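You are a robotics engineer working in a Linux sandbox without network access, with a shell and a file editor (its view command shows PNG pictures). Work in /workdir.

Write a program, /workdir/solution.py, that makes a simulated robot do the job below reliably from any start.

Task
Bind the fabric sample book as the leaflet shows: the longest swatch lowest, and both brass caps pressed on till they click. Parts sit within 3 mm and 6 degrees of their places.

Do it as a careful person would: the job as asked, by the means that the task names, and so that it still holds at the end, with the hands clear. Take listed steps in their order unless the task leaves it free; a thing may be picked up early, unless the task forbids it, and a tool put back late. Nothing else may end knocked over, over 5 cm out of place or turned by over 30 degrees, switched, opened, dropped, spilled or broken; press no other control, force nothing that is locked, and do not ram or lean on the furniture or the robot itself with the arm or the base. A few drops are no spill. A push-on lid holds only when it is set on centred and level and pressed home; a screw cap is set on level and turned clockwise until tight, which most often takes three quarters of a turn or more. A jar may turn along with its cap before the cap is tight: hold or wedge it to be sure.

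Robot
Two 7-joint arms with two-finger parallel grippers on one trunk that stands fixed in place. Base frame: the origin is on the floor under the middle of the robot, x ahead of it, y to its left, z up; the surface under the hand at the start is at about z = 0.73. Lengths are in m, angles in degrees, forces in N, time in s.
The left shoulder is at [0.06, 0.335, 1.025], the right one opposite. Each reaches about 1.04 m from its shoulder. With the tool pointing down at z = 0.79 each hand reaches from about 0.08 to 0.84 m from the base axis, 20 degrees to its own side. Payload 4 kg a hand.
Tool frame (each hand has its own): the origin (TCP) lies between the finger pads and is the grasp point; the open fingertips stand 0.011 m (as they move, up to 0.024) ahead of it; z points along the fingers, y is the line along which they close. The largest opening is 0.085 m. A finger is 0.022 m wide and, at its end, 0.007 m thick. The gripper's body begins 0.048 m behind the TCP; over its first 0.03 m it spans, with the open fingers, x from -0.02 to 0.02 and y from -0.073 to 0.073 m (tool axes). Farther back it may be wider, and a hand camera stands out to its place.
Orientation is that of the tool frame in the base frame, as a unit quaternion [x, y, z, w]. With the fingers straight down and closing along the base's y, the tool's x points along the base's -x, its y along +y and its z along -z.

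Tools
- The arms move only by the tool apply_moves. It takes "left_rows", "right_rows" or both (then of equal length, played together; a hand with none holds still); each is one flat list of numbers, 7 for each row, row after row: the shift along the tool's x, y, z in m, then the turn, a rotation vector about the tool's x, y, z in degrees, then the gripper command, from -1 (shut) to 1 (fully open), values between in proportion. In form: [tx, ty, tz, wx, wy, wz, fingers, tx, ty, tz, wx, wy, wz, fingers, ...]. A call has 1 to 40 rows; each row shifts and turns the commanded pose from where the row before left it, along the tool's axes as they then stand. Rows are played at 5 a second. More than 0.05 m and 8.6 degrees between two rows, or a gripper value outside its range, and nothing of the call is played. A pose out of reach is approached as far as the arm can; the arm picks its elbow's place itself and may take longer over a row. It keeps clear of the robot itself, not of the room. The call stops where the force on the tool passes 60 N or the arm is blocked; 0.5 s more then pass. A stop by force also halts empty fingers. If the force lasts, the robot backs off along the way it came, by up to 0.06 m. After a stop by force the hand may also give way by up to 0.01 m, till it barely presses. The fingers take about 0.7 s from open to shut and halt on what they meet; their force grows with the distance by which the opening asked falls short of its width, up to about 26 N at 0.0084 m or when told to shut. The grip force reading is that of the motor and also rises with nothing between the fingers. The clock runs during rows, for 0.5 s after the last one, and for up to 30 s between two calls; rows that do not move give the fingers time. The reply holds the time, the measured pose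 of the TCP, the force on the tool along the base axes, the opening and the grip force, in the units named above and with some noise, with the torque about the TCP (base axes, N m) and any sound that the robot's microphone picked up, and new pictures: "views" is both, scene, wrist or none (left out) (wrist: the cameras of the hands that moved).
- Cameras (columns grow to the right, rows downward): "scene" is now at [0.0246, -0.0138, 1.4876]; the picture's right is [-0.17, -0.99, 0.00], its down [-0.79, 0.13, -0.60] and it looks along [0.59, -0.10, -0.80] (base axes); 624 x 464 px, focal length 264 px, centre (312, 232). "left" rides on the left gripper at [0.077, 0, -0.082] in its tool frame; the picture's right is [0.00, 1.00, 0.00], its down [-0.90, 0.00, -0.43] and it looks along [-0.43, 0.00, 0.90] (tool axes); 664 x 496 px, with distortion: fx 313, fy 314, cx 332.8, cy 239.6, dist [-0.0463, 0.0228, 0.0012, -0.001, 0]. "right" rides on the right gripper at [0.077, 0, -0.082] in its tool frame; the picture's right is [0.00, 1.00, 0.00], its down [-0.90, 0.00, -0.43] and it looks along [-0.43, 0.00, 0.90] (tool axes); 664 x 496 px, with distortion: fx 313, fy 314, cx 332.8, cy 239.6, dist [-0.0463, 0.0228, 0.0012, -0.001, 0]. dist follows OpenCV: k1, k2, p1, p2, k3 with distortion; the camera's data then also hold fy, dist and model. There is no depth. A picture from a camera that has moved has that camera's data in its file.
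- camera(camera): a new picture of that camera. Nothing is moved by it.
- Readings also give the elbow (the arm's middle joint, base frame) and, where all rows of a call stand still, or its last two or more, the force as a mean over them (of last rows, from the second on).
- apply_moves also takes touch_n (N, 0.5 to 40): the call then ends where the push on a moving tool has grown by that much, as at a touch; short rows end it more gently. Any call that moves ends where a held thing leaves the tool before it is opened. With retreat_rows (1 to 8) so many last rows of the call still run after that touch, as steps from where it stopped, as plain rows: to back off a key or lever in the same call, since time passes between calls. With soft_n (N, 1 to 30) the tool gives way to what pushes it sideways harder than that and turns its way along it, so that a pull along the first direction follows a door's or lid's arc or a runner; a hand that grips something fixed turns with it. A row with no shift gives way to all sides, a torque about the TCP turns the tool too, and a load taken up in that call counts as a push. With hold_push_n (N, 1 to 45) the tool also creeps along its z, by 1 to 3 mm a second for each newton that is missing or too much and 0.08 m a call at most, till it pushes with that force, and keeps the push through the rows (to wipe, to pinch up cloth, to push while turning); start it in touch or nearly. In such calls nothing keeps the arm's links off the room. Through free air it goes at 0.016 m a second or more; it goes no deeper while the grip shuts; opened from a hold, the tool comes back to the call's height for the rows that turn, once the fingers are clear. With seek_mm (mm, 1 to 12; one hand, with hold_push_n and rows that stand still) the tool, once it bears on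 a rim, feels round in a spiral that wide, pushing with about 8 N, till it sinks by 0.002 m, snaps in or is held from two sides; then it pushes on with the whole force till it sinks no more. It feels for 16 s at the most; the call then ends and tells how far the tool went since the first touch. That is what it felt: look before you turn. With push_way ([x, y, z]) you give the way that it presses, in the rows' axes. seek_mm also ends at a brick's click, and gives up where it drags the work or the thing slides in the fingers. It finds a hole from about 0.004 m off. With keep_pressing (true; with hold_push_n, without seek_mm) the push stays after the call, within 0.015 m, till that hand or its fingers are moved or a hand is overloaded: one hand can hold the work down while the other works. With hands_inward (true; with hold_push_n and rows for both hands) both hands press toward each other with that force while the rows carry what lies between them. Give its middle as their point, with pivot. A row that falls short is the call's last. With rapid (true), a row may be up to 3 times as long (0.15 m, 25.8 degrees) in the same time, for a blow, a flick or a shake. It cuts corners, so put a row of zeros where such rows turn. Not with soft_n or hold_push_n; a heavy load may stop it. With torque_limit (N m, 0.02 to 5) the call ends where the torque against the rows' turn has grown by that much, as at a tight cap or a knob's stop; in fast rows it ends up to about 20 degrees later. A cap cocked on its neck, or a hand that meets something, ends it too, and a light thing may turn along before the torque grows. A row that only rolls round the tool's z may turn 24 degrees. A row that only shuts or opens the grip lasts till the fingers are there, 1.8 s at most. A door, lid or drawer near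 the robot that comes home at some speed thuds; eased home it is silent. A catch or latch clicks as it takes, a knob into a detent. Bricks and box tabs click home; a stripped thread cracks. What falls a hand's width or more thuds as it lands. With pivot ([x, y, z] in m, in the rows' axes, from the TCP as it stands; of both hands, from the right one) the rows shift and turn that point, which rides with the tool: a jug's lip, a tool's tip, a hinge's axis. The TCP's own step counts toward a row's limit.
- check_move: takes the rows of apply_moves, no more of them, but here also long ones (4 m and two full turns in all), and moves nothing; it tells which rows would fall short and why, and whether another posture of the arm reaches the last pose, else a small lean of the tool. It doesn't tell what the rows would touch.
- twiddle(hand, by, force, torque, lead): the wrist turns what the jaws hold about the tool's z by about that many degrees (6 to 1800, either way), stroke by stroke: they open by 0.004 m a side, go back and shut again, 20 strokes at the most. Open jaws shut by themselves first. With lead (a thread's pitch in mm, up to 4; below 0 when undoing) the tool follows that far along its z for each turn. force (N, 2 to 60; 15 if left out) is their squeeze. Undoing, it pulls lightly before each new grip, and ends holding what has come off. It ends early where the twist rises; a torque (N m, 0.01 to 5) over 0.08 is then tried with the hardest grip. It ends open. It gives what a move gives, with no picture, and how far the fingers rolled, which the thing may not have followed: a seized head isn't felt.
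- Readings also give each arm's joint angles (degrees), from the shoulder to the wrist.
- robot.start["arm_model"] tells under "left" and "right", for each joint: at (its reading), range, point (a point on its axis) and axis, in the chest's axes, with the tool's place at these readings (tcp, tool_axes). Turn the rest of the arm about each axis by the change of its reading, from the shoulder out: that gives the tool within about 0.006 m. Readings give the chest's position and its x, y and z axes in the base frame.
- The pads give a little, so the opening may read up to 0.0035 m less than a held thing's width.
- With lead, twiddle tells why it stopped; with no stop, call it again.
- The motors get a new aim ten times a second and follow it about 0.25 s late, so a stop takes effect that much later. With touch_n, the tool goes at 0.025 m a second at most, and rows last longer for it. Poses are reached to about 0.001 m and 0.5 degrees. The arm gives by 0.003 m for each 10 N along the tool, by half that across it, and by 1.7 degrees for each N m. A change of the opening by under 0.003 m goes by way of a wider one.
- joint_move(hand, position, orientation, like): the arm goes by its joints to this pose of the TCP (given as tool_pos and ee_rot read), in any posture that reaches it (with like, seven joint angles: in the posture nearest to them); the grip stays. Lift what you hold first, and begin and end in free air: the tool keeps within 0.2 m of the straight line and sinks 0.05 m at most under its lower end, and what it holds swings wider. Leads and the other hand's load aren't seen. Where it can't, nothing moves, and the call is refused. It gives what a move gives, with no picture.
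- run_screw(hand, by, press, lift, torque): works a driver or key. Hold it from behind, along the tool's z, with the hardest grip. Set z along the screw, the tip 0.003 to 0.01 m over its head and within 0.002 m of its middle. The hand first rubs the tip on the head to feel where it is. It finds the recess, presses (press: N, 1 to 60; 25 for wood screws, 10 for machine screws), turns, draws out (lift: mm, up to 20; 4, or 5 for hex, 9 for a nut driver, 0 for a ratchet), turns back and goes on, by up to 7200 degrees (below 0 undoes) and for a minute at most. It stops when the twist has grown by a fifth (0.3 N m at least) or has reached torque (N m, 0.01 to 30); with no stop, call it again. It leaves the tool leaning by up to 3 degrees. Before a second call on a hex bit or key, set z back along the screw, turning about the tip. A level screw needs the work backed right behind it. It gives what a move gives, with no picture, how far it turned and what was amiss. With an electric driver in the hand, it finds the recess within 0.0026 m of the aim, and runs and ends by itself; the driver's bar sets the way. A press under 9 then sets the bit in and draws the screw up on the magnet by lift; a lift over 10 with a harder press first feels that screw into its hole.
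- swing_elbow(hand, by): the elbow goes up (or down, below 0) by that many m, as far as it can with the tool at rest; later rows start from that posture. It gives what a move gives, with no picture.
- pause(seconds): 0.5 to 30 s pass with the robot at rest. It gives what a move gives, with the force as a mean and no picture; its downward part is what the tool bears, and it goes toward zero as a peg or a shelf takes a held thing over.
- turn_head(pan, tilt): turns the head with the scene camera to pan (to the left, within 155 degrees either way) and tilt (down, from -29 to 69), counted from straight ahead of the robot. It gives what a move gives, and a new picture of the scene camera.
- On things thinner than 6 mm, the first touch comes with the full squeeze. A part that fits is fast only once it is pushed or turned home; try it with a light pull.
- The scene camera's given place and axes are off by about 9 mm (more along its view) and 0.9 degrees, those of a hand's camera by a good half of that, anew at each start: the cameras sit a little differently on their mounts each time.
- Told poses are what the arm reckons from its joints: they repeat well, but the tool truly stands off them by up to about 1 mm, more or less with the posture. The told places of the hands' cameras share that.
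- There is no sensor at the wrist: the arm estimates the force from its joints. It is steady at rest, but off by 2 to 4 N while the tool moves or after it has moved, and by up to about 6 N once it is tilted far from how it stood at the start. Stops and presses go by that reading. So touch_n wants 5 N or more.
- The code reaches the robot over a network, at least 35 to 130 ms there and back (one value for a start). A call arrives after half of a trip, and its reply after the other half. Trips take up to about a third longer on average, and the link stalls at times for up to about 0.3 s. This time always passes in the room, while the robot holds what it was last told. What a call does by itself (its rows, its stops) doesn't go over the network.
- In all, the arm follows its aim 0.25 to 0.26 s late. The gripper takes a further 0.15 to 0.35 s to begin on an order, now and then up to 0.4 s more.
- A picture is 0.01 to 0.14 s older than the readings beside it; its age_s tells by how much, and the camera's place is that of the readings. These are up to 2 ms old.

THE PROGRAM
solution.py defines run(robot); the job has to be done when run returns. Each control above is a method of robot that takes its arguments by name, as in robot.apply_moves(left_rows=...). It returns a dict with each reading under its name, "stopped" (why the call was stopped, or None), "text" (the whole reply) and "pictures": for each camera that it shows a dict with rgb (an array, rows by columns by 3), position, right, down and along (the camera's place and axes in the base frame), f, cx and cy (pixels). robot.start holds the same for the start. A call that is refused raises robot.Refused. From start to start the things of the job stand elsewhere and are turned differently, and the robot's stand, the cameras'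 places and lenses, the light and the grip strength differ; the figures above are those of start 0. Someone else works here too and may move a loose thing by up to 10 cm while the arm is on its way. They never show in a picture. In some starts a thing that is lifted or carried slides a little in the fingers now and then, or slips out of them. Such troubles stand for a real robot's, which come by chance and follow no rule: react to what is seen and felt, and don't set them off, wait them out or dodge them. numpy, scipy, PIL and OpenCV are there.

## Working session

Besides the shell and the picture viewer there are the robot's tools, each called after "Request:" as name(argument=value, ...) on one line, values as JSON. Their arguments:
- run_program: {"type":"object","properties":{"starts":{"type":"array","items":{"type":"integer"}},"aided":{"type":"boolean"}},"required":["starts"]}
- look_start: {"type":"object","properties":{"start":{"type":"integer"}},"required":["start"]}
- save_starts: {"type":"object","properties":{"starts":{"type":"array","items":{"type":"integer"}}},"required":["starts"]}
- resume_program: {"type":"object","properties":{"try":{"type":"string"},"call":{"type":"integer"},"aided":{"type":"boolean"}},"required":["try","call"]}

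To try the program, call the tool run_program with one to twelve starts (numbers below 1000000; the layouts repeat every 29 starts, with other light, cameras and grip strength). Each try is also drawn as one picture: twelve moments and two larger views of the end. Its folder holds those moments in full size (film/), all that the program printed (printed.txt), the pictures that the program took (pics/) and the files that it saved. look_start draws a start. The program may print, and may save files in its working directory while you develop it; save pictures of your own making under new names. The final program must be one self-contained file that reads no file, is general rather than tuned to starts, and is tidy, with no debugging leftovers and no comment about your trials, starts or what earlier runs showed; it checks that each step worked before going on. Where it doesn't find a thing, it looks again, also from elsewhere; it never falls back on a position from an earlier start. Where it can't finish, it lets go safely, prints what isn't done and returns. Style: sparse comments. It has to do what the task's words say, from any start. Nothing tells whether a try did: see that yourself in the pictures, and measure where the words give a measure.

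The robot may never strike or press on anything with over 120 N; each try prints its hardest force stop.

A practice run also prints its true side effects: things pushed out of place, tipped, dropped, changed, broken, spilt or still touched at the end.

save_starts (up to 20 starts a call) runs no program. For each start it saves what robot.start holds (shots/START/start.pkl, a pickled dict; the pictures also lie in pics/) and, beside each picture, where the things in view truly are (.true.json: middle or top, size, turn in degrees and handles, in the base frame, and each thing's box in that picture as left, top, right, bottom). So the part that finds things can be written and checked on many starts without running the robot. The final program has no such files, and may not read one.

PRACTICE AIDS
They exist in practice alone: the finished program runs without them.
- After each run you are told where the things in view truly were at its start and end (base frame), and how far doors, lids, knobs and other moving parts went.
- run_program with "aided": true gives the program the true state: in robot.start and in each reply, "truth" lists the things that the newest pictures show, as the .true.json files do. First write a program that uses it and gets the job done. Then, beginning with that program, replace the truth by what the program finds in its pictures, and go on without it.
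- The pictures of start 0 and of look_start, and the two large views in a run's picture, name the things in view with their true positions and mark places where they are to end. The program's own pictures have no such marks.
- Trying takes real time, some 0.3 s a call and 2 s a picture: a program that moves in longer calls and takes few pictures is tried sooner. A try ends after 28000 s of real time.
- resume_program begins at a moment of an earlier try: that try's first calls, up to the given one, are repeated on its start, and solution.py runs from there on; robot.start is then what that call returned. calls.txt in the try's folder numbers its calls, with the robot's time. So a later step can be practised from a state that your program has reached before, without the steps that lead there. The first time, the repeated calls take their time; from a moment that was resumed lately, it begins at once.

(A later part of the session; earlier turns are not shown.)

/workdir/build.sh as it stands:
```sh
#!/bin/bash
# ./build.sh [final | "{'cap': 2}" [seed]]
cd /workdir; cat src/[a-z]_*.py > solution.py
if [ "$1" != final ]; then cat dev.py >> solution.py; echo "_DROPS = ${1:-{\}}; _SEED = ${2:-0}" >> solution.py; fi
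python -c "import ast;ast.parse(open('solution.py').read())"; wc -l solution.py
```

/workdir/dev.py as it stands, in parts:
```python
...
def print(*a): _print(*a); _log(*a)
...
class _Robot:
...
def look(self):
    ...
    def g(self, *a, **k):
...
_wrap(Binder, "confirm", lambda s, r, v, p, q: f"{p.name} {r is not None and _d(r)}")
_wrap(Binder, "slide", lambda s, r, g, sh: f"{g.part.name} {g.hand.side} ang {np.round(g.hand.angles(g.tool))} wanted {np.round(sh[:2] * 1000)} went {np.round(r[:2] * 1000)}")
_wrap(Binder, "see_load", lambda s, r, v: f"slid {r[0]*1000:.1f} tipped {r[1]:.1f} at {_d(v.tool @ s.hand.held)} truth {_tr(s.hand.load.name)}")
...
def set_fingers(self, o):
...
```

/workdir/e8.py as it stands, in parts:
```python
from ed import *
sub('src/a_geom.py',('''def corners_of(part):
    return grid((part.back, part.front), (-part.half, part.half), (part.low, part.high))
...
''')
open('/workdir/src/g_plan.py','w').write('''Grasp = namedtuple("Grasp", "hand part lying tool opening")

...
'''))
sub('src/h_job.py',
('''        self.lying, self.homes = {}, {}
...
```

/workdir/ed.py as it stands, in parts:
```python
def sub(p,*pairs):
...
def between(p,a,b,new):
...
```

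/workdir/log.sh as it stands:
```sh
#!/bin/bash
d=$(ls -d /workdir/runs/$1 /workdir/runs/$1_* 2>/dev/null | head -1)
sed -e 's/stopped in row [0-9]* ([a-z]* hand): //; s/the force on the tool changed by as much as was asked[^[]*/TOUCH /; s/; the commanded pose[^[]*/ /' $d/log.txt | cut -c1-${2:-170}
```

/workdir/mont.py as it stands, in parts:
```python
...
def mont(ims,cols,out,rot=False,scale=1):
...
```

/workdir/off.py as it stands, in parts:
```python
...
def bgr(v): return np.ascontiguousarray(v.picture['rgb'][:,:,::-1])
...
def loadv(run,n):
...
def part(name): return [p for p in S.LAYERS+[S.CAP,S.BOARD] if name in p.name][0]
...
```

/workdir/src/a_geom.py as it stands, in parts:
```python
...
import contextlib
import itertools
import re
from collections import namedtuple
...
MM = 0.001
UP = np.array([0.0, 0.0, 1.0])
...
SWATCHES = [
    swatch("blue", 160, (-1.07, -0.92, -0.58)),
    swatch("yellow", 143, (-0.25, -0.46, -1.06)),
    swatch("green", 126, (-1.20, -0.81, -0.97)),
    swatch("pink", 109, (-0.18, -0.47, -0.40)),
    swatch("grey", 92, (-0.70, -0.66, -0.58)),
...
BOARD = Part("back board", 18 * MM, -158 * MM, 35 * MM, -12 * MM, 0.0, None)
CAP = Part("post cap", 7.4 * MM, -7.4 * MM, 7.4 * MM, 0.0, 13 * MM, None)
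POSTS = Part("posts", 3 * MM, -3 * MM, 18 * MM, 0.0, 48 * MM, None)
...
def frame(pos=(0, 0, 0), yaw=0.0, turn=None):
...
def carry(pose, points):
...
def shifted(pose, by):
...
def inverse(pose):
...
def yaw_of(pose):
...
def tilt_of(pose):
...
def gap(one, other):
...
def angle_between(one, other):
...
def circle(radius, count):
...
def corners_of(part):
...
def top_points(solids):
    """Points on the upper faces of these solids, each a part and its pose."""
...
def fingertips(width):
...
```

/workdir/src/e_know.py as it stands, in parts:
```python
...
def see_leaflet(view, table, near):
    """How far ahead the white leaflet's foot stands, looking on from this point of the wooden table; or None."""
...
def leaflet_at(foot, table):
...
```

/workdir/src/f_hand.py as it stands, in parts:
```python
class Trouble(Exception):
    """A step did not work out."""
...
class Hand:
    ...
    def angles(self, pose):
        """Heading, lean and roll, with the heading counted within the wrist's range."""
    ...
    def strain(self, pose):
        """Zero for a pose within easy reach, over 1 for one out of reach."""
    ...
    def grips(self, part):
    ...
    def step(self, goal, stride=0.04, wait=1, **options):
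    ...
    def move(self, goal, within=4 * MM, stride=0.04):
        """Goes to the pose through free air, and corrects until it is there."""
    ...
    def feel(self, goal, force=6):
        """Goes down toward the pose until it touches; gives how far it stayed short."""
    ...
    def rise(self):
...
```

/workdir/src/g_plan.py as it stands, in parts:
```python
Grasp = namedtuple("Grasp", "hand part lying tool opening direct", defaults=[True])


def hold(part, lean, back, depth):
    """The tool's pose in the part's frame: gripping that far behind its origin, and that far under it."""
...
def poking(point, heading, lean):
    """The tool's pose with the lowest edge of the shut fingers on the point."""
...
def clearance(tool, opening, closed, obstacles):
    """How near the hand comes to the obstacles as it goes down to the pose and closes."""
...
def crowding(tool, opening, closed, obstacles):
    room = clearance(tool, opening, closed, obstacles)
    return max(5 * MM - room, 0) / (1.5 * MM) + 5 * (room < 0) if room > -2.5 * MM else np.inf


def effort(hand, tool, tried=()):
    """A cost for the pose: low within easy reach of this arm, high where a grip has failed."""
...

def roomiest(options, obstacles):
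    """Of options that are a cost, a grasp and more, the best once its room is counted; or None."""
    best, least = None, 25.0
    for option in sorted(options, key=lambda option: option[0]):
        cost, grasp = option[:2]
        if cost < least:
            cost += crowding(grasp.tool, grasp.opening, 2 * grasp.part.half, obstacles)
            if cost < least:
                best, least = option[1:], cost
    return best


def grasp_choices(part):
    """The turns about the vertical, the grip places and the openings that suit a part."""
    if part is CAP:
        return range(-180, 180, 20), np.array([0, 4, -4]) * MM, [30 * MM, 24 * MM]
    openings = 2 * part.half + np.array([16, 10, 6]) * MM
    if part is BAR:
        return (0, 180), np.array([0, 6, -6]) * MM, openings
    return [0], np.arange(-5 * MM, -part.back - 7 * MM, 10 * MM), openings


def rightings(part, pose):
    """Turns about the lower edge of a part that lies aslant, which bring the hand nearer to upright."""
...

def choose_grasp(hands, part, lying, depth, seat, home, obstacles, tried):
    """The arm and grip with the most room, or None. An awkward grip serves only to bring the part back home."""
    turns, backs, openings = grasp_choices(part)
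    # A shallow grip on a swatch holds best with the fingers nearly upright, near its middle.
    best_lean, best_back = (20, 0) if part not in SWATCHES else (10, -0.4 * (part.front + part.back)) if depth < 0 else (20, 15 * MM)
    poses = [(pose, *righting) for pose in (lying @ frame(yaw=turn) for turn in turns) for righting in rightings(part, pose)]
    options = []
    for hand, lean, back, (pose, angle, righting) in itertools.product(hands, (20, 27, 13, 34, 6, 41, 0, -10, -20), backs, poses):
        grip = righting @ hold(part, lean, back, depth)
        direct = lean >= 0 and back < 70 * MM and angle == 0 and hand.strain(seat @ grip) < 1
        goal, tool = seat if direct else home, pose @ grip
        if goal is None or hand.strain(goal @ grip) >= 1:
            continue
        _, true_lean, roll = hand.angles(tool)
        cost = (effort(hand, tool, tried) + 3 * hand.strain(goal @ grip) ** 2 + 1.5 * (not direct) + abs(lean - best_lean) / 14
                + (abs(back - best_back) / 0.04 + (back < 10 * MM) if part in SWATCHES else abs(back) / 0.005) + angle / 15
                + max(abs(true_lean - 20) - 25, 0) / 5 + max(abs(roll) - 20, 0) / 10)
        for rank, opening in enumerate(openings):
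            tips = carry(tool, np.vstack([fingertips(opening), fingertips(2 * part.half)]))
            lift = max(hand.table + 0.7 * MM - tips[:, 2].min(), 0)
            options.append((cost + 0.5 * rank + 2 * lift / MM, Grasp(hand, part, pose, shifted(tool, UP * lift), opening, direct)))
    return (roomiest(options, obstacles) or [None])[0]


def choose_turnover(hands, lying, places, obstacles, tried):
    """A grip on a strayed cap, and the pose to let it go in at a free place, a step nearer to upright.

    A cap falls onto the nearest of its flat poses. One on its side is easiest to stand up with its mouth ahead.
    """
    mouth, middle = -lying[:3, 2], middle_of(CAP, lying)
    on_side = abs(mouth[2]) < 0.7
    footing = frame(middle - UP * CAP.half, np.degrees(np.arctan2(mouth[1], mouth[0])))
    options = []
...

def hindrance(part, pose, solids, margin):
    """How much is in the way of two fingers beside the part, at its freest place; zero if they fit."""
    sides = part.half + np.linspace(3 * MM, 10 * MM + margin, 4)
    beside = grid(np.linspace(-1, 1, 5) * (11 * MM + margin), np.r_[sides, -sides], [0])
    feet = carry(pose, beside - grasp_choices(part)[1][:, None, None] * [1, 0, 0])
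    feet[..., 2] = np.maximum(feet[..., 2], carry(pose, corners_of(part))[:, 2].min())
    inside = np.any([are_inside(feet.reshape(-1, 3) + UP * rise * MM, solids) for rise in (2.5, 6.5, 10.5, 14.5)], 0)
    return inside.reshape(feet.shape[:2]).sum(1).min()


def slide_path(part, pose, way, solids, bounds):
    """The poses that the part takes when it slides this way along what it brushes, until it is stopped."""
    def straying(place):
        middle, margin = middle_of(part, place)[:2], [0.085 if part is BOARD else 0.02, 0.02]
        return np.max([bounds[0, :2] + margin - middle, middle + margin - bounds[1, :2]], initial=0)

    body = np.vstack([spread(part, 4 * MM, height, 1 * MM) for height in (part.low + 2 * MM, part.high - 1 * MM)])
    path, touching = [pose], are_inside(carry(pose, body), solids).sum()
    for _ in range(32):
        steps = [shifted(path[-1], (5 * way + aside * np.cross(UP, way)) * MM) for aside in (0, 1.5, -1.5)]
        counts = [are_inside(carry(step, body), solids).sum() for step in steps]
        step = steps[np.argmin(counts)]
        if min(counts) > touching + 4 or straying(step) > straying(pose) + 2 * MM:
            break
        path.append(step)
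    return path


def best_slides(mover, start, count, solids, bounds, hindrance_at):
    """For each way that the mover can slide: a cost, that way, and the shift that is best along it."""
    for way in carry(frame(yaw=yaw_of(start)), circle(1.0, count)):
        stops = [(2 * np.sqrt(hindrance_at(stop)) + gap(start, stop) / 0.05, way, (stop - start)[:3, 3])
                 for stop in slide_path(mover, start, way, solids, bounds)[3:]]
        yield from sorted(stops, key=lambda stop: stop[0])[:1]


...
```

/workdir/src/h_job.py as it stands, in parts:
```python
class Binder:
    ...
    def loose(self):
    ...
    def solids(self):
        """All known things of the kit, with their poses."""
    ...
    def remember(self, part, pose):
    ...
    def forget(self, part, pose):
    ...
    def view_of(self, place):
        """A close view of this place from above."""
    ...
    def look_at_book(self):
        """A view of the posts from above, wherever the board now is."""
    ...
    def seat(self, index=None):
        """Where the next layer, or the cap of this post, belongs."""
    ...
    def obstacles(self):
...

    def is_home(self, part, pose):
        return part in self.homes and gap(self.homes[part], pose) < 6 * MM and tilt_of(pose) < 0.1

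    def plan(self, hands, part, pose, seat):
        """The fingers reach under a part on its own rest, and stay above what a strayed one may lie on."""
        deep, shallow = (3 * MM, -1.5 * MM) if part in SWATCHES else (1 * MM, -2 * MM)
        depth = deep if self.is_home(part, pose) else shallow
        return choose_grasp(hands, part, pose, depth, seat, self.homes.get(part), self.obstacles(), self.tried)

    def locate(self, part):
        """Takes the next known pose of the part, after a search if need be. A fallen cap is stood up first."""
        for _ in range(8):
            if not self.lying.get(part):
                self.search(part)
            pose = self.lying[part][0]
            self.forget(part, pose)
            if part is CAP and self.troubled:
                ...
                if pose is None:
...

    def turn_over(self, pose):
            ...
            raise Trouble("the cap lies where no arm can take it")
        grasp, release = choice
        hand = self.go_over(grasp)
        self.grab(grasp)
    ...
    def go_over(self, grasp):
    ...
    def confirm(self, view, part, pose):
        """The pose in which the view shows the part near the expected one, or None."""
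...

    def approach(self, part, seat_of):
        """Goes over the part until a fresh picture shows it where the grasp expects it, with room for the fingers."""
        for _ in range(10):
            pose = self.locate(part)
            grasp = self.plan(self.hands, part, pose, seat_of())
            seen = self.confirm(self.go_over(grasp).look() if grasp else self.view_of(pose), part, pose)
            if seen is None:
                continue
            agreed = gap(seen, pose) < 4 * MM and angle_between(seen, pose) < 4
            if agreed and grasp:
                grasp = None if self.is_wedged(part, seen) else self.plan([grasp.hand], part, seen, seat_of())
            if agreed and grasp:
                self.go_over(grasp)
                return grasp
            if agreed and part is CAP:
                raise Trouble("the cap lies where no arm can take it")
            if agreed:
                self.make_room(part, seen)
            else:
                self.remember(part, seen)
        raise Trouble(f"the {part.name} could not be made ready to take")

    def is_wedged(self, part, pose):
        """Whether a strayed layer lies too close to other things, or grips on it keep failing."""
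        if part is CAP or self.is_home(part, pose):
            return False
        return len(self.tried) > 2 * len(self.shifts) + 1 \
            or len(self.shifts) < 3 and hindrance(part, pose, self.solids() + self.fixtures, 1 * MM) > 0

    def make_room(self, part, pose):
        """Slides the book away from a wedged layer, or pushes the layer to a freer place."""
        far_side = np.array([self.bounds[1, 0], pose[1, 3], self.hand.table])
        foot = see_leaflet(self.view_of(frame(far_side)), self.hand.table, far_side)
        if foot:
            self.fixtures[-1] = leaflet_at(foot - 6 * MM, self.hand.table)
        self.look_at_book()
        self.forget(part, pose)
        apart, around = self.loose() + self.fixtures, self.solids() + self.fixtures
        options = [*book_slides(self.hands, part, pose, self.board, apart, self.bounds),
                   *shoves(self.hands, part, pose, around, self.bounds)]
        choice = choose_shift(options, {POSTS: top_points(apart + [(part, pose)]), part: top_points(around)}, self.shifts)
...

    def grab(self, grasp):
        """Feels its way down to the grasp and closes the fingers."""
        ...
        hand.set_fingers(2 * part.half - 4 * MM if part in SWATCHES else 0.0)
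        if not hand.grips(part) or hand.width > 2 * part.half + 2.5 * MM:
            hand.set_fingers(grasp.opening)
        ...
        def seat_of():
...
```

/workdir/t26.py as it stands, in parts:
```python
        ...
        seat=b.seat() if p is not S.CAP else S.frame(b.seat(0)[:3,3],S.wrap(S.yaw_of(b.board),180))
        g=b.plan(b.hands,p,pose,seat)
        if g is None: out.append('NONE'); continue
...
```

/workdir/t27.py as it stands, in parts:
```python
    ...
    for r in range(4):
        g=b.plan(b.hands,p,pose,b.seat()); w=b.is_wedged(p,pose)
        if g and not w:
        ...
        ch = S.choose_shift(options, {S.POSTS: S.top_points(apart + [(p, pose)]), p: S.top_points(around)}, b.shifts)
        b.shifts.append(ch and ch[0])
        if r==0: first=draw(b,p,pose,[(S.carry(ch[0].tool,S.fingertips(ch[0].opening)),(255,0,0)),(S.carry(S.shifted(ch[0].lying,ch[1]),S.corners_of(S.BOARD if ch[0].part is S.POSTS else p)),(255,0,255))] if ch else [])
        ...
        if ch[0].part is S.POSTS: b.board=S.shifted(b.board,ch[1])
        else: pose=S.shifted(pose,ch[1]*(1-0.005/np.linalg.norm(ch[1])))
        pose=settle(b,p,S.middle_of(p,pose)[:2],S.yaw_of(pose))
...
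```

```bash
cd /workdir && ./log.sh 021_start25 200 | sed -n '/PRACTICE drop of the grey/,/PRACTICE drop of the red/p' | grep -v "find_posts" | head -32; echo; ./log.sh 021_start31 200 | sed -n '/PRACTICE drop of the yellow/,/PRACTICE drop of the green/p' | grep -v "find_posts" | head -64
```

```text
Trying again to put the grey swatch on the posts: PRACTICE drop of the grey swatch 74 mm aside.
  MOVED grey wool swatch [0.58  0.217 0.744] -> [0.58  0.116 0.74 ] 1.0 17
 v50 [311] left view_of t=348.8 j=[52, 45, 31, 92, -19, 29, -20]
    misfit None
 v51 [314] left approach t=351.2 j=[50, 45, 33, 91, -13, 40, -17]
    confirm grey swatch [613.1 116.7 737.5] [ 0.5 -1.5 17.3]
    approach grey swatch left [613.1 116.7 737.5] [ 0.5 -1.5 17.3] ang [-1. 14.  8.] open 0.056 back 61 room -2.4 HOME truth [([0.58, 0.116, 0.74], 1.0, 17)]
    feel short -0.5 off [-0.1  0.5]
  [319] left stop=TOUCH [] at [0.546, 0.114, 0.7617] F=[-0.2, 0.3, 3.4] w=0.0563
    feel short 4.3 off [-0.7  0.2]
Trying again to put the grey swatch on the posts: the fingers met something beside the grey swatch.
 v52 [323] left approach t=360.5 j=[52, 42, 32, 98, -13, 35, -18]
    confirm grey swatch [613.3 116.5 737.9] [ 0.3 -1.9 17.1]
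    approach grey swatch left [613.3 116.5 737.9] [ 0.3 -1.9 17.1] ang [-2. 22.  8.] open 0.056 back 49 room -2.5 HOME truth [([0.58, 0.116, 0.74], 1.0, 17)]
    feel short 0.0 off [0.4 0. ]
  [329] left stop=TOUCH [] at [0.556, 0.1147, 0.7619] F=[0.0, 1.7, 3.5] w=0.0563
    feel short 4.1 off [-0.3  0.7]
Trying again to put the grey swatch on the posts: the fingers met something beside the grey swatch.
 v53 [333] left approach t=370.9 j=[56, 41, 35, 103, -11, 24, -21]
    confirm grey swatch [613.4 116.4 738. ] [ 0.4 -1.8 17.4]
 v54 [336] left view_of t=373.0 j=[28, 58, 22, 59, -16, 43, -10]
 v55 [339] left view_of t=374.9 j=[51, 45, 29, 92, -16, 28, -22]
Making room around the grey swatch.
    feel short -0.0 off [0.7 0.2]
    shut to 0.0000: 0.0361
    slide posts left ang [ 2. 10.  0.] wanted [ 11. -10.] went [ 11. -10.]
  MOVED sample book back board [0.57  0.048 0.76 ] -> [0.581 0.037 0.76 ] 2.0 0
  MOVED blue twill swatch [0.573 0.045 0.744] -> [0.584 0.036 0.744] 3.0 0
  MOVED yellow tweed swatch [0.581 0.046 0.749] -> [0.592 0.037 0.749] 3.0 0
  MOVED green velvet swatch [0.59  0.047 0.753] -> [0.601 0.037 0.753] 3.0 0
  MOVED pink linen swatch [0.599 0.048 0.758] -> [0.609 0.039 0.758] 2.0 0
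 v56 [355] left approach t=390.6 j=[46, 52, 28, 73, -3, 59, -25]

Trying again to put the yellow swatch on the posts: PRACTICE drop of the yellow swatch 56 mm aside.
  MOVED yellow tweed swatch [0.653 0.114 0.744] -> [ 0.653 -0.008  0.747] 1.0 7
 v27 [148] left view_of t=176.2 j=[50, 62, 35, 54, -22, 50, -24]
    misfit None
 v28 [153] right approach t=184.1 j=[30, 50, 4, 76, -3, 29, -27]
    confirm yellow swatch [711.6  -7.  746.6] [ 0.3 -0.9  9.6]
 v29 [156] right view_of t=185.4 j=[36, 56, 12, 62, 1, 42, -31]
 v30 [159] right view_of t=186.6 j=[33, 51, 11, 73, 1, 36, -28]
Making room around the yellow swatch.
    feel short -0.2 off [ 0.3 -0.2]
    shut to 0.0000: 0.036
    slide posts right ang [-0. 10.  0.] wanted [-11. -11.] went [-11. -11.]
  MOVED sample book back board [ 0.67  -0.061  0.76 ] -> [ 0.659 -0.071  0.76 ] 0.0 0
  MOVED blue twill swatch [ 0.673 -0.059  0.744] -> [ 0.663 -0.07   0.744] -1.0 0
  MOVED yellow tweed swatch [ 0.653 -0.008  0.747] -> [ 0.648 -0.019  0.744] -1.0 2
  MOVED sample book clamp bar [0.614 0.038 0.746] -> [0.612 0.027 0.748] 0.0 29
 v31 [172] right approach t=199.5 j=[27, 52, 2, 68, -5, 43, -23]
    confirm yellow swatch False
 v32 [175] right approach t=201.3 j=[34, 53, 9, 65, -1, 49, -30]
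    confirm yellow swatch [706.5 -19.7 741. ] [-1.1  0.   0. ]
 v33 [178] right view_of t=202.6 j=[35, 56, 12, 63, 1, 41, -31]
 v34 [181] right view_of t=203.8 j=[33, 49, 11, 77, 1, 33, -28]
Making room around the yellow swatch.
    feel short -0.4 off [-0.4 -0. ]
    slide yellow swatch right ang [-1. -0.  0.] wanted [55. -1.] went [55. -1.]
  MOVED yellow tweed swatch [ 0.648 -0.019  0.744] -> [ 0.698 -0.022  0.743] 1.0 4
  MOVED sample book clamp bar [0.612 0.027 0.748] -> [0.642 0.024 0.746] 2.0 25
 v35 [194] right approach t=218.0 j=[31, 58, 8, 53, 0, 57, -28]
    confirm yellow swatch [756.4 -21.4 741. ] [1.2 0.  0. ]
    approach yellow swatch right [756.4 -21.4 741. ] [1.2 0.  0. ] ang [ 1. 20.  0.] open 0.066 back 39 room -1.1 truth [([0.698, -0.022, 0.743], 1.0, 4)]
    feel short -1.0 off [ 0.7 -0.3]
    feel short 0.3 off [ 0.4 -0.3]
    shut to 0.0460: 0.0475
Trying again to put the yellow swatch on the posts: the yellow swatch slipped out of the fingers.
 v36 [204] right view_of t=227.6 j=[32, 49, 11, 77, 2, 34, -28]
    misfit None
 v37 [207] right approach t=229.6 j=[39, 56, 14, 62, 4, 45, -33]
    confirm yellow swatch [759.4 -16.  741. ] [1.3 0.  0. ]
 v38 [210] right approach t=231.1 j=[33, 56, 10, 61, 1, 44, -29]
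    confirm yellow swatch [759.4 -15.8 741. ] [1.2 0.  0. ]
    approach yellow swatch right [759.4 -15.8 741. ] [1.2 0.  0. ] ang [ 1. 20.  0.] open 0.066 back 39 room -1.1 truth [([0.701, -0.018, 0.744], 1.0, 0)]
    feel short -0.4 off [-0.3 -0.3]
    feel short 0.2 off [-0.2  0.6]
    shut to 0.0460: 0.0473
Trying again to put the yellow swatch on the posts: the yellow swatch slipped out of the fingers.
  MOVED sample book back board [ 0.659 -0.071  0.76 ] -> [ 0.664 -0.067  0.76 ] 0.0 0
 v39 [220] right view_of t=240.2 j=[32, 49, 11, 76, 2, 34, -28]
    misfit None
 v40 [223] right approach t=242.6 j=[31, 59, 7, 52, 0, 56, -27]
    confirm yellow swatch [759.9 -16.3 741. ] [1.2 0.  0. ]
    approach yellow swatch right [759.9 -16.3 741. ] [1.2 0.  0. ] ang [ 1. 13. -0.] open 0.066 back 51 room -1.5 truth [([0.701, -0.018, 0.744], 1.0, 0)]
    feel short 0.8 off [0.1 0.1]
    feel short 0.2 off [ 0.3 -0.2]
    shut to 0.0460: 0.0475
  [230] right stop=the held thing left the tool [] at [0.7057, -0.0165, 0.7996] F=[1.8, -1.7, 1.1] w=0.0465
Trying again to put the yellow swatch on the posts: the yellow swatch slipped out of the fingers.
 v41 [234] right view_of t=252.6 j=[32, 50, 11, 75, 2, 34, -28]
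    misfit None
 v42 [237] right approach t=255.0 j=[37, 61, 12, 48, 4, 63, -29]
    confirm yellow swatch [757.7 -18.  743.5] [ 3.1 -0.3 -9. ]
    approach yellow swatch right [757.7 -18.  743.5] [ 3.1 -0.3 -9. ] ang [ 5. 13. -9.] open 0.066 back 51 room 5.0 truth [([0.699, -0.021, 0.745], 3.0, 9)]
    feel short 0.7 off [-0.2  0.2]
    feel short -0.1 off [-0.1  0.7]
    shut to 0.0460: 0.05
```

```bash
cd /workdir && python - <<'E'
from off import *
ims=[]
for run,n in [('021_start25',51),('021_start25',55),('021_start31',27),('021_start31',35),('021_start31',38),('021_start31',42)]:
    v=loadv(run,n); im=cv2.rotate(bgr(v),cv2.ROTATE_180); cv2.putText(im,f"{run} {n} {v.d['who']}",(4,16),0,0.6,(0,255,0),2); ims.append(im)
mont(ims,3,'v/a.png',scale=0.75)
E
```

```text
(no output)
```

View /workdir/v/a.png

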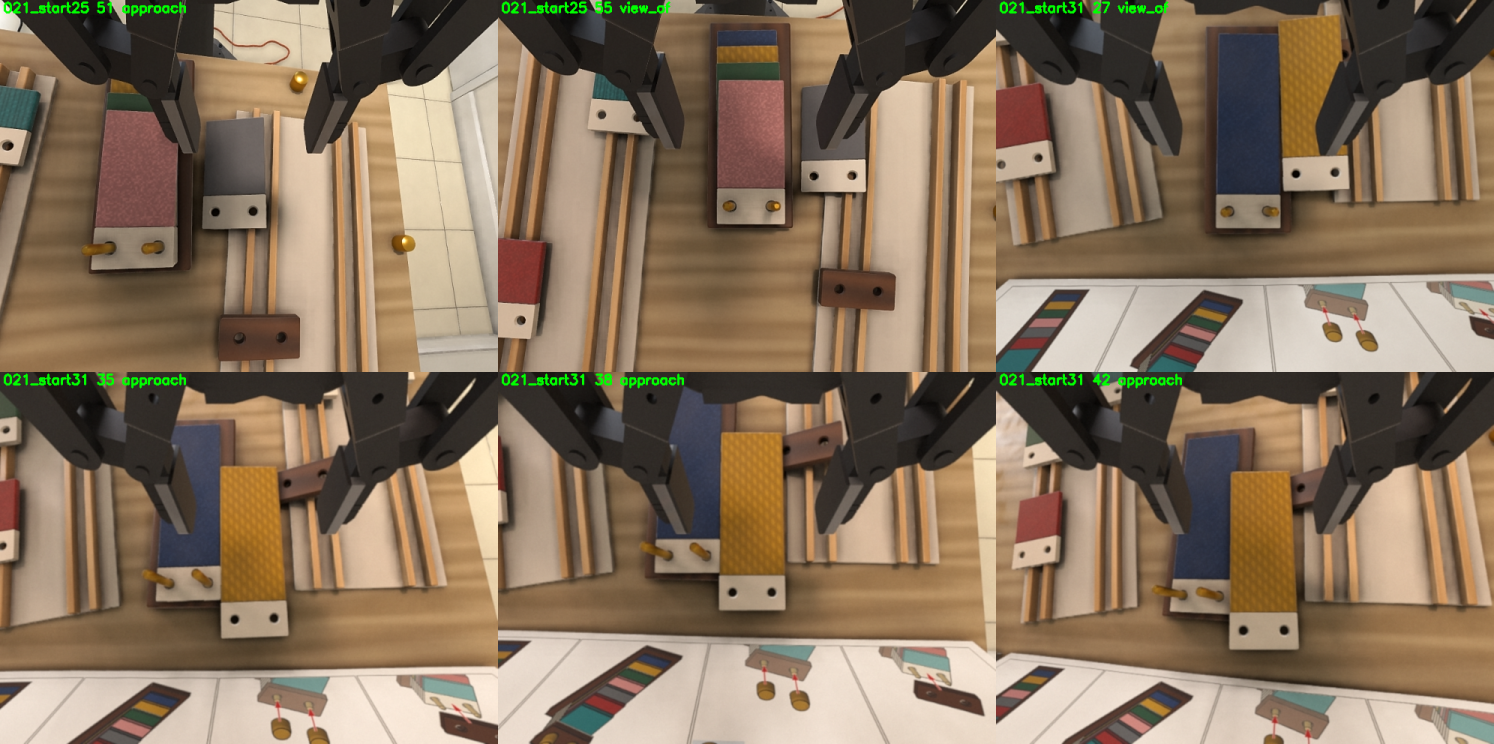

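```bash
cd /workdir && cat runs/0{17,19,21}*/log.txt runs/01[3-6]*/log.txt | grep "shut to" | awk '{print $3, substr($4,1,5)}' | sort | uniq -c | awk '{printf "%s %s:%s; ", $2,$3,$1}'; python - <<'E'
from ed import *
G='src/g_plan.py'
sub(G,('''Grasp = namedtuple("Grasp", "hand part lying tool opening direct", defaults=[True])
''','''Grasp = namedtuple("Grasp", "hand part lying tool opening direct", defaults=[True])
# The costs from which a grasp is doubtful, and out of the question.
DOUBTFUL, HOPELESS = 12.0, 25.0
'''),
('''+ 5 * (room < 0) if''','''+ 9 * (room < 0) if'''))
between(G,'def roomiest','def grasp_choices','''def roomiest(options, obstacles):
    """Of options that are a cost, a grasp and more, the best once its room is counted; or None."""
    best, least = None, HOPELESS
    for cost, grasp, *more in sorted(options, key=lambda option: option[0]):
        if cost < least:
            cost += crowding(grasp.tool, grasp.opening, 2 * grasp.part.half, obstacles)
            if cost < least:
                best, least = (cost, grasp, *more), cost
    return best


''')
between(G,'def choose_grasp','def choose_turnover','''def grips(part, lying, depths):
    """Ways to hold the part: a cost, its pose, the tool's pose on it, the depth, and whether the grip suits the posts."""
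    turns, backs, _ = grasp_choices(part)
    for turn, depth in itertools.product(turns, depths):
        pose = lying @ frame(yaw=turn)
        # A shallow grip on a swatch holds best with the fingers nearly upright, near its middle.
        best_lean, best_back = (10, -0.4 * (part.front + part.back)) if part in SWATCHES and depth < 0 else (20, 15 * MM)
        for (angle, righting), lean, back in itertools.product(rightings(part, pose), (20, 27, 13, 34, 6, 41, 0, -10, -20), backs):
            cost = abs(back - best_back) / 0.04 + (back < 10 * MM) if part in SWATCHES else abs(back) / 0.005
            cost += abs(lean - best_lean) / 14 + angle / 15 + 2.5 * depths.index(depth)
            yield cost, pose, righting @ hold(part, lean, back, depth), depth, lean >= 0 and back < 70 * MM and angle == 0


def choose_grasp(hands, part, lying, depths, seat, home, obstacles, tried):
    """The cost of the best grasp, and that grasp or None. An awkward one serves only to bring the part back home."""
    options = []
    for hand, (cost, pose, grip, depth, handy) in itertools.product(hands, grips(part, lying, depths)):
        direct = handy and hand.strain(seat @ grip) < 1
        goal, tool = seat if direct else home, pose @ grip
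        if goal is None or max(hand.strain(goal @ grip), hand.strain(tool)) >= 1:
            continue
        _, lean, roll = hand.angles(tool)
        cost += (effort(hand, tool, tried) + 3 * hand.strain(goal @ grip) ** 2 + 1.5 * (not direct)
                 + max(abs(lean - 20) - 25, 0) / 5 + max(abs(roll) - 20, 0) / 10)
        for rank, opening in enumerate(grasp_choices(part)[2]):
            tips = carry(tool, np.vstack([fingertips(opening), fingertips(2 * part.half)]))
            lift = max(hand.table + 0.7 * MM - tips[:, 2].min(), 0)
            options.append((cost + 0.5 * rank + DOUBTFUL * (lift / (part.high + depth)) ** 2,
                            Grasp(hand, part, pose, shifted(tool, UP * lift), opening, direct)))
    return roomiest(options, obstacles) or (HOPELESS, None)


''')
between(G,'def hindrance','def slide_path','')
between(G,'def best_slides',None,'''def slides(part, pose, count, solids, bounds):
    """Ways in which the part can slide, each with several shifts along it."""
    for way in carry(frame(yaw=yaw_of(pose)), circle(1.0, count)):
        path = slide_path(part, pose, way, solids, bounds)
        for index in sorted({min(index, len(path) - 1) for index in (3, 5, 8, 12, 17, 24, 32)} - {0, 1}):
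            yield way, (path[index] - pose)[:3, 3]


def book_slides(hands, board, others, bounds):
    """Ways to take the book by its posts and slide it."""
    for (_, shift), hand, turn, lean in itertools.product(slides(BOARD, board, 8, others, bounds), hands, (0, 180), (10, 25, 40)):
        tool = board @ frame(yaw=turn) @ hold(POSTS, lean, 0, -36 * MM)
        yield lean / 50, Grasp(hand, POSTS, board, tool, 2 * POSTS.half + 14 * MM), shift


def shoves(hands, part, pose, others, bounds):
    """Ways to push the part by an edge with shut fingers. Leaning fingers would ride up on what lies ahead of them."""
    stances = [(0, 0)] + [(turn, lean) for turn in (90, -90, 180) for lean in (0, 15, 30)]
    for (way, shift), hand, (turn, lean) in itertools.product(slides(part, pose, 4, others, bounds), hands, stances):
        inward = np.round(way @ frame(yaw=yaw_of(pose))[:3, :3])
        edge = carry(pose, [(part.front + part.back) / 2, 0, 1.5 * MM] - inward * [(part.front - part.back) / 2, part.half, 0])
        tool = poking(edge, np.degrees(np.arctan2(way[1], way[0])) + turn, lean)
        tool = shifted(tool, -way * (((carry(tool, fingertips(0)) - edge) @ way).max() + RUN_UP))
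        yield 1 + lean / 30, Grasp(hand, part, pose, tool, 0.0), shift


def choose_shift(options, obstacles, tried, cost_after):
    """The grasp and shift that best free a wedged part, or None. Where none frees it, a long one changes most."""
    best, least = None, 1.5 * HOPELESS
    for cost, grasp, shift in sorted(options, key=lambda option: np.linalg.norm(option[2])):
        before = [other.tool for other in tried if other and other.part is grasp.part]
        cost += effort(grasp.hand, grasp.tool, before) + effort(grasp.hand, shifted(grasp.tool, shift)) + 1.5 * len(before)
        if cost < least:
            cost += max(crowding(shifted(grasp.tool, share * shift), grasp.opening, grasp.opening / 2, obstacles[grasp.part])
                        for share in (0, 0.5, 1))
        if cost < least:
            after = cost_after(grasp.part, *shift)
            cost += after + np.linalg.norm(shift) / (0.05 if after < HOPELESS else -0.05)
        if cost < least:
            best, least = (grasp, shift), cost
    return best
''')
sub(G,('''DOUBTFUL, HOPELESS = 12.0, 25.0
''','''DOUBTFUL, HOPELESS = 12.0, 25.0
RUN_UP = 5 * MM
'''))
sub('src/a_geom.py',('import itertools\n','import functools\nimport itertools\n'))
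H='src/h_job.py'
between(H,"    def is_home","    def locate",'''    def plan(self, hands, part, pose, seat):
        """The fingers may reach under a part on its own rest, and stay above what a strayed one may lie on."""
        home = self.homes.get(part)
        away = gap(home, pose) + tilt_of(pose) * 3 * MM if home is not None else np.inf
        depths = [3 * MM, -1.5 * MM] if part in SWATCHES else [1 * MM, -2 * MM]
        return choose_grasp(hands, part, pose, depths if away < 6 * MM else depths[1:], seat,
                            home if away > 15 * MM else None, self.obstacles(), self.tried)

''')
sub(H,('        grasp, release = choice\n','        _, grasp, release = choice\n'))
between(H,"    def approach","    def grab",'''    def approach(self, part, seat_of):
        """Goes over the part until a fresh picture shows it where the grasp expects it, with room for the fingers."""
        for _ in range(10):
            pose = self.locate(part)
            _, grasp = self.plan(self.hands, part, pose, seat_of())
            seen = self.confirm(self.go_over(grasp).look() if grasp else self.view_of(pose), part, pose)
            if seen is None:
                continue
            if gap(seen, pose) > 4 * MM or angle_between(seen, pose) > 4:
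                self.remember(part, seen)
                continue
            cost, grasp = self.plan([grasp.hand] if grasp else self.hands, part, seen, seat_of())
            wedged = cost > DOUBTFUL and len(self.shifts) < 3 or len(self.tried) > 2 * len(self.shifts) + 1
            if grasp and (part is CAP or not wedged):
                self.go_over(grasp)
                return grasp
            if part is CAP:
                raise Trouble("the cap lies where no arm can take it")
            self.make_room(part, seen)
        raise Trouble(f"the {part.name} could not be made ready to take")

    def make_room(self, part, pose):
        """Slides the book away from a wedged layer, or pushes the layer to a freer place."""
        @functools.lru_cache(maxsize=None)
        def cost_after(mover, *shift):
            self.board = shifted(board, shift) if mover is POSTS else board
            return self.plan(self.hands, part, pose if mover is POSTS else shifted(pose, shift), self.seat())[0]

        far_side = np.array([self.bounds[1, 0], pose[1, 3], self.hand.table])
        foot = see_leaflet(self.view_of(frame(far_side)), self.hand.table, far_side)
        if foot:
            self.fixtures[-1] = leaflet_at(foot - 6 * MM, self.hand.table)
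        self.look_at_book()
        self.forget(part, pose)
        board, by_book, by_part = self.board, self.loose() + self.fixtures + [(part, pose)], self.solids() + self.fixtures
        options = [*book_slides(self.hands, board, by_book, self.bounds), *shoves(self.hands, part, pose, by_part, self.bounds)]
        choice = choose_shift(options, {POSTS: top_points(by_book), part: top_points(by_part)}, self.shifts, cost_after)
        self.board = board
        self.remember(part, pose)
        self.shifts.append(choice and choice[0])
        if choice:
            print(f"Making room around the {part.name}.")
            grasp, shift = choice
            if grasp.part is POSTS:
                self.slide(grasp, shift, 0.0)
                self.board = shifted(board, shift)
            else:
                self.slide(grasp, shift, RUN_UP)
                self.remember(part, shifted(pose, shift))

    def slide(self, grasp, shift, run_up):
        """Goes down to the grasp and moves sideways with shut fingers."""
        hand, way = self.go_over(grasp), shift / np.linalg.norm(shift)
        hand.move(shifted(grasp.tool, UP * 16 * MM), 1 * MM, 0.02)
        if hand.feel(shifted(grasp.tool, -UP * 2.5 * MM)) > 6 * MM:
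            raise Trouble("the fingers met something while making room")
        hand.move(shifted(hand.pose, UP * 1.2 * MM), 0.7 * MM)
        hand.set_fingers(0.0)
        hand.step(shifted(hand.pose, shift + run_up * way), 0.005, touch_n=12)
        hand.set_fingers(grasp.opening)
        hand.step(shifted(hand.pose, -2 * MM * way))
        hand.rise()

''')
sub(H,('''        if not hand.grips(part) or hand.width > 2 * part.half + 2.5 * MM:''','''        across = min(np.ptp(carry(inverse(grasp.tool) @ grasp.lying, corners_of(part))[:, 1]), 2 * part.half)
        if not hand.grips(part) or not across - (1.8 if part in SWATCHES else 3) * MM < hand.width < 2 * part.half + 2.5 * MM:'''))
sub('dev.py',('''lambda s, r, g, sh: f"{g.part.name} {g.hand.side} ang {np.round(g.hand.angles(g.tool))} wanted {np.round(sh[:2] * 1000)} went {np.round(r[:2] * 1000)}")''','''lambda s, r, g, sh, u: f"{g.part.name} {g.hand.side} ang {np.round(g.hand.angles(g.tool))} wanted {np.round(sh[:2] * 1000)} went {np.round((g.hand.pose - g.tool)[:2, 3] * 1000)}")'''))
sub('t26.py',('g=b.plan(b.hands,p,pose,seat)','c,g=b.plan(b.hands,p,pose,seat)'))
between('t27.py',"        g=b.plan(","        b.shifts.append",'''        c,g=b.plan(b.hands,p,pose,b.seat())
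        if g and not (c>S.DOUBTFUL and len(b.shifts)<3):
            log.append(f"grip{'' if g.direct else '(home)'} {np.round(g.hand.angles(g.tool))} c={c:.0f} room {S.clearance(g.tool,g.opening,2*p.half,b.obstacles())*1000:.1f}"); break
        got=[]; b.view_of=lambda *a:None; S.see_leaflet=lambda *a:None; b.look_at_book=lambda:None; b.slide=lambda g,sh,u:got.append((g,sh)); S.print=lambda *a:None
        board=b.board; b.make_room(p,pose); b.board=board; b.lying[p]=[]; ch=got[0] if got else None; b.shifts.pop()
''')
sub('t27.py',('ch[1]*(1-0.005/np.linalg.norm(ch[1]))','ch[1]'))
E
echo; python t26.py | cut -c1-130 | awk '{print $1,$2,$3,$4,$5,$6,$7,$8}' | sed 's/[lr]2[07]\/9\/16\/[0-9]*/./g' | tr '\n' ';'; timeout 500 python t27.py 0 60
```

```text
0.0000: 0.0:3; 0.0000: 0.013:1; 0.0000: 0.014:65; 0.0000: 0.015:9; 0.0000: 0.017:1; 0.0000: 0.036:6; 0.0000: 0.058:28; 0.0460: 0.047:3; 0.0460: 0.049:70; 0.0460: 0.05:109; 0.0460: 0.050:60; 
1 . . . . . . .;2 . . . . . . .;3 . . . . . . .;4 r20/-11/16/8 . . . . . .;5 . . . . . . .;6 r20/19/16/5 . . . . . .;7 l20/19/16/10 . . . . . .;8 r20/9/10/6 . . . . . .;9 . . . . . . .;10 . . . . . . .;11 . . . . . . .;12 r20/19/16/9 . . . . . .;13 l20/49/10/4 . . . . . .;14 . . . . . . .;15 r27/19/16/9 . . . . r27/19/16/13 .;16 . . . . . . .;17 r20/39/16/7 . . . . . .;18 l20/19/16/8 . . . . . .;19 . . . . . r34/9/16/13 .;20 . . . . . . .;21 r20/9/6/5 . . . . . .;22 . . . . . . .;23 . . . . . . .;24 . . . . . . .;25 . . . . . . .;26 . . . . . . .;27 . . . . . . .;28 . . . . . . .;1 15 grey swatch tilt 4 shove[-120.    2.] shove[-15.   0.] grip [-4. 41.  5.] c=6 room 1.7 16s
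13 24 teal swatch tilt 12 shove[-129.   18.] grip [-9. 12. 10.] c=1 room 5.5 10s
17 28 green swatch tilt 22 grip(home) [ -0.   6. -12.] c=5 room 2.8 0s
27 20 teal swatch tilt 9 shove[160.   1.] shove[35.  0.] grip [-3. 21.  7.] c=4 room 4.2 16s
30 16 yellow swatch tilt 34 book[-28. -28.] grip [-5.  2. 34.] c=3 room 5.1 13s
31 17 grey swatch tilt 28 book[ -3. -20.] grip [-19.  14.  29.] c=2 room 6.3 13s
33 28 green swatch tilt 21 shove[-74.  12.] grip(home) [-18.  12.  22.] c=4 room 6.0 15s
36 26 clamp bar tilt 18 book[ 38. -32.] grip [-5. 19. 19.] c=1 room 9.6 6s
37 28 pink swatch tilt 24 grip(home) [ 3.  6. 14.] c=4 room 4.3 0s
38 21 grey swatch tilt 40 grip(home) [  8.  12. -20.] c=7 room 2.0 0s
42 1 clamp bar tilt 24 grip(home) [-4. 19. 15.] c=2 room 5.1 0s
46 12 grey swatch tilt 37 grip(home) [ 13.  19. -18.] c=9 room 1.8 0s
47 26 green swatch tilt 0 book[-1. 15.] grip [ 0. 20. -0.] c=5 room 0.3 7s
50 18 grey swatch tilt 40 grip(home) [ 10.  11. -31.] c=12 room 2.3 0s
51 21 teal swatch tilt 4 shove[-110.    3.] grip [-1. 13. -4.] c=1 room 5.5 16s
54 18 clamp bar tilt 18 book[ 34. -29.] grip [-6. 19. 19.] c=1 room 7.0 8s
55 6 teal swatch tilt 39 grip(home) [-5. 17. 30.] c=9 room 0.2 0s
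56 12 red swatch tilt 25 shove[-160.    4.] grip(home) [  2.  13. -15.] c=6 room 1.6 14s
59 24 teal swatch tilt 40 grip(home) [ 3. -6. 30.] c=12 room 0.3 0s
{(0, 'grip'): 49, (2, 'grip'): 2, (1, 'grip'): 9}cat: 'runs/017*/log.txt': No such file or directory
```

```bash
cd /workdir && ./build.sh "{'swatch': 1, 'bar': 1, 'zone': (20, 110)}" 2
```

```text
1887 solution.py
```

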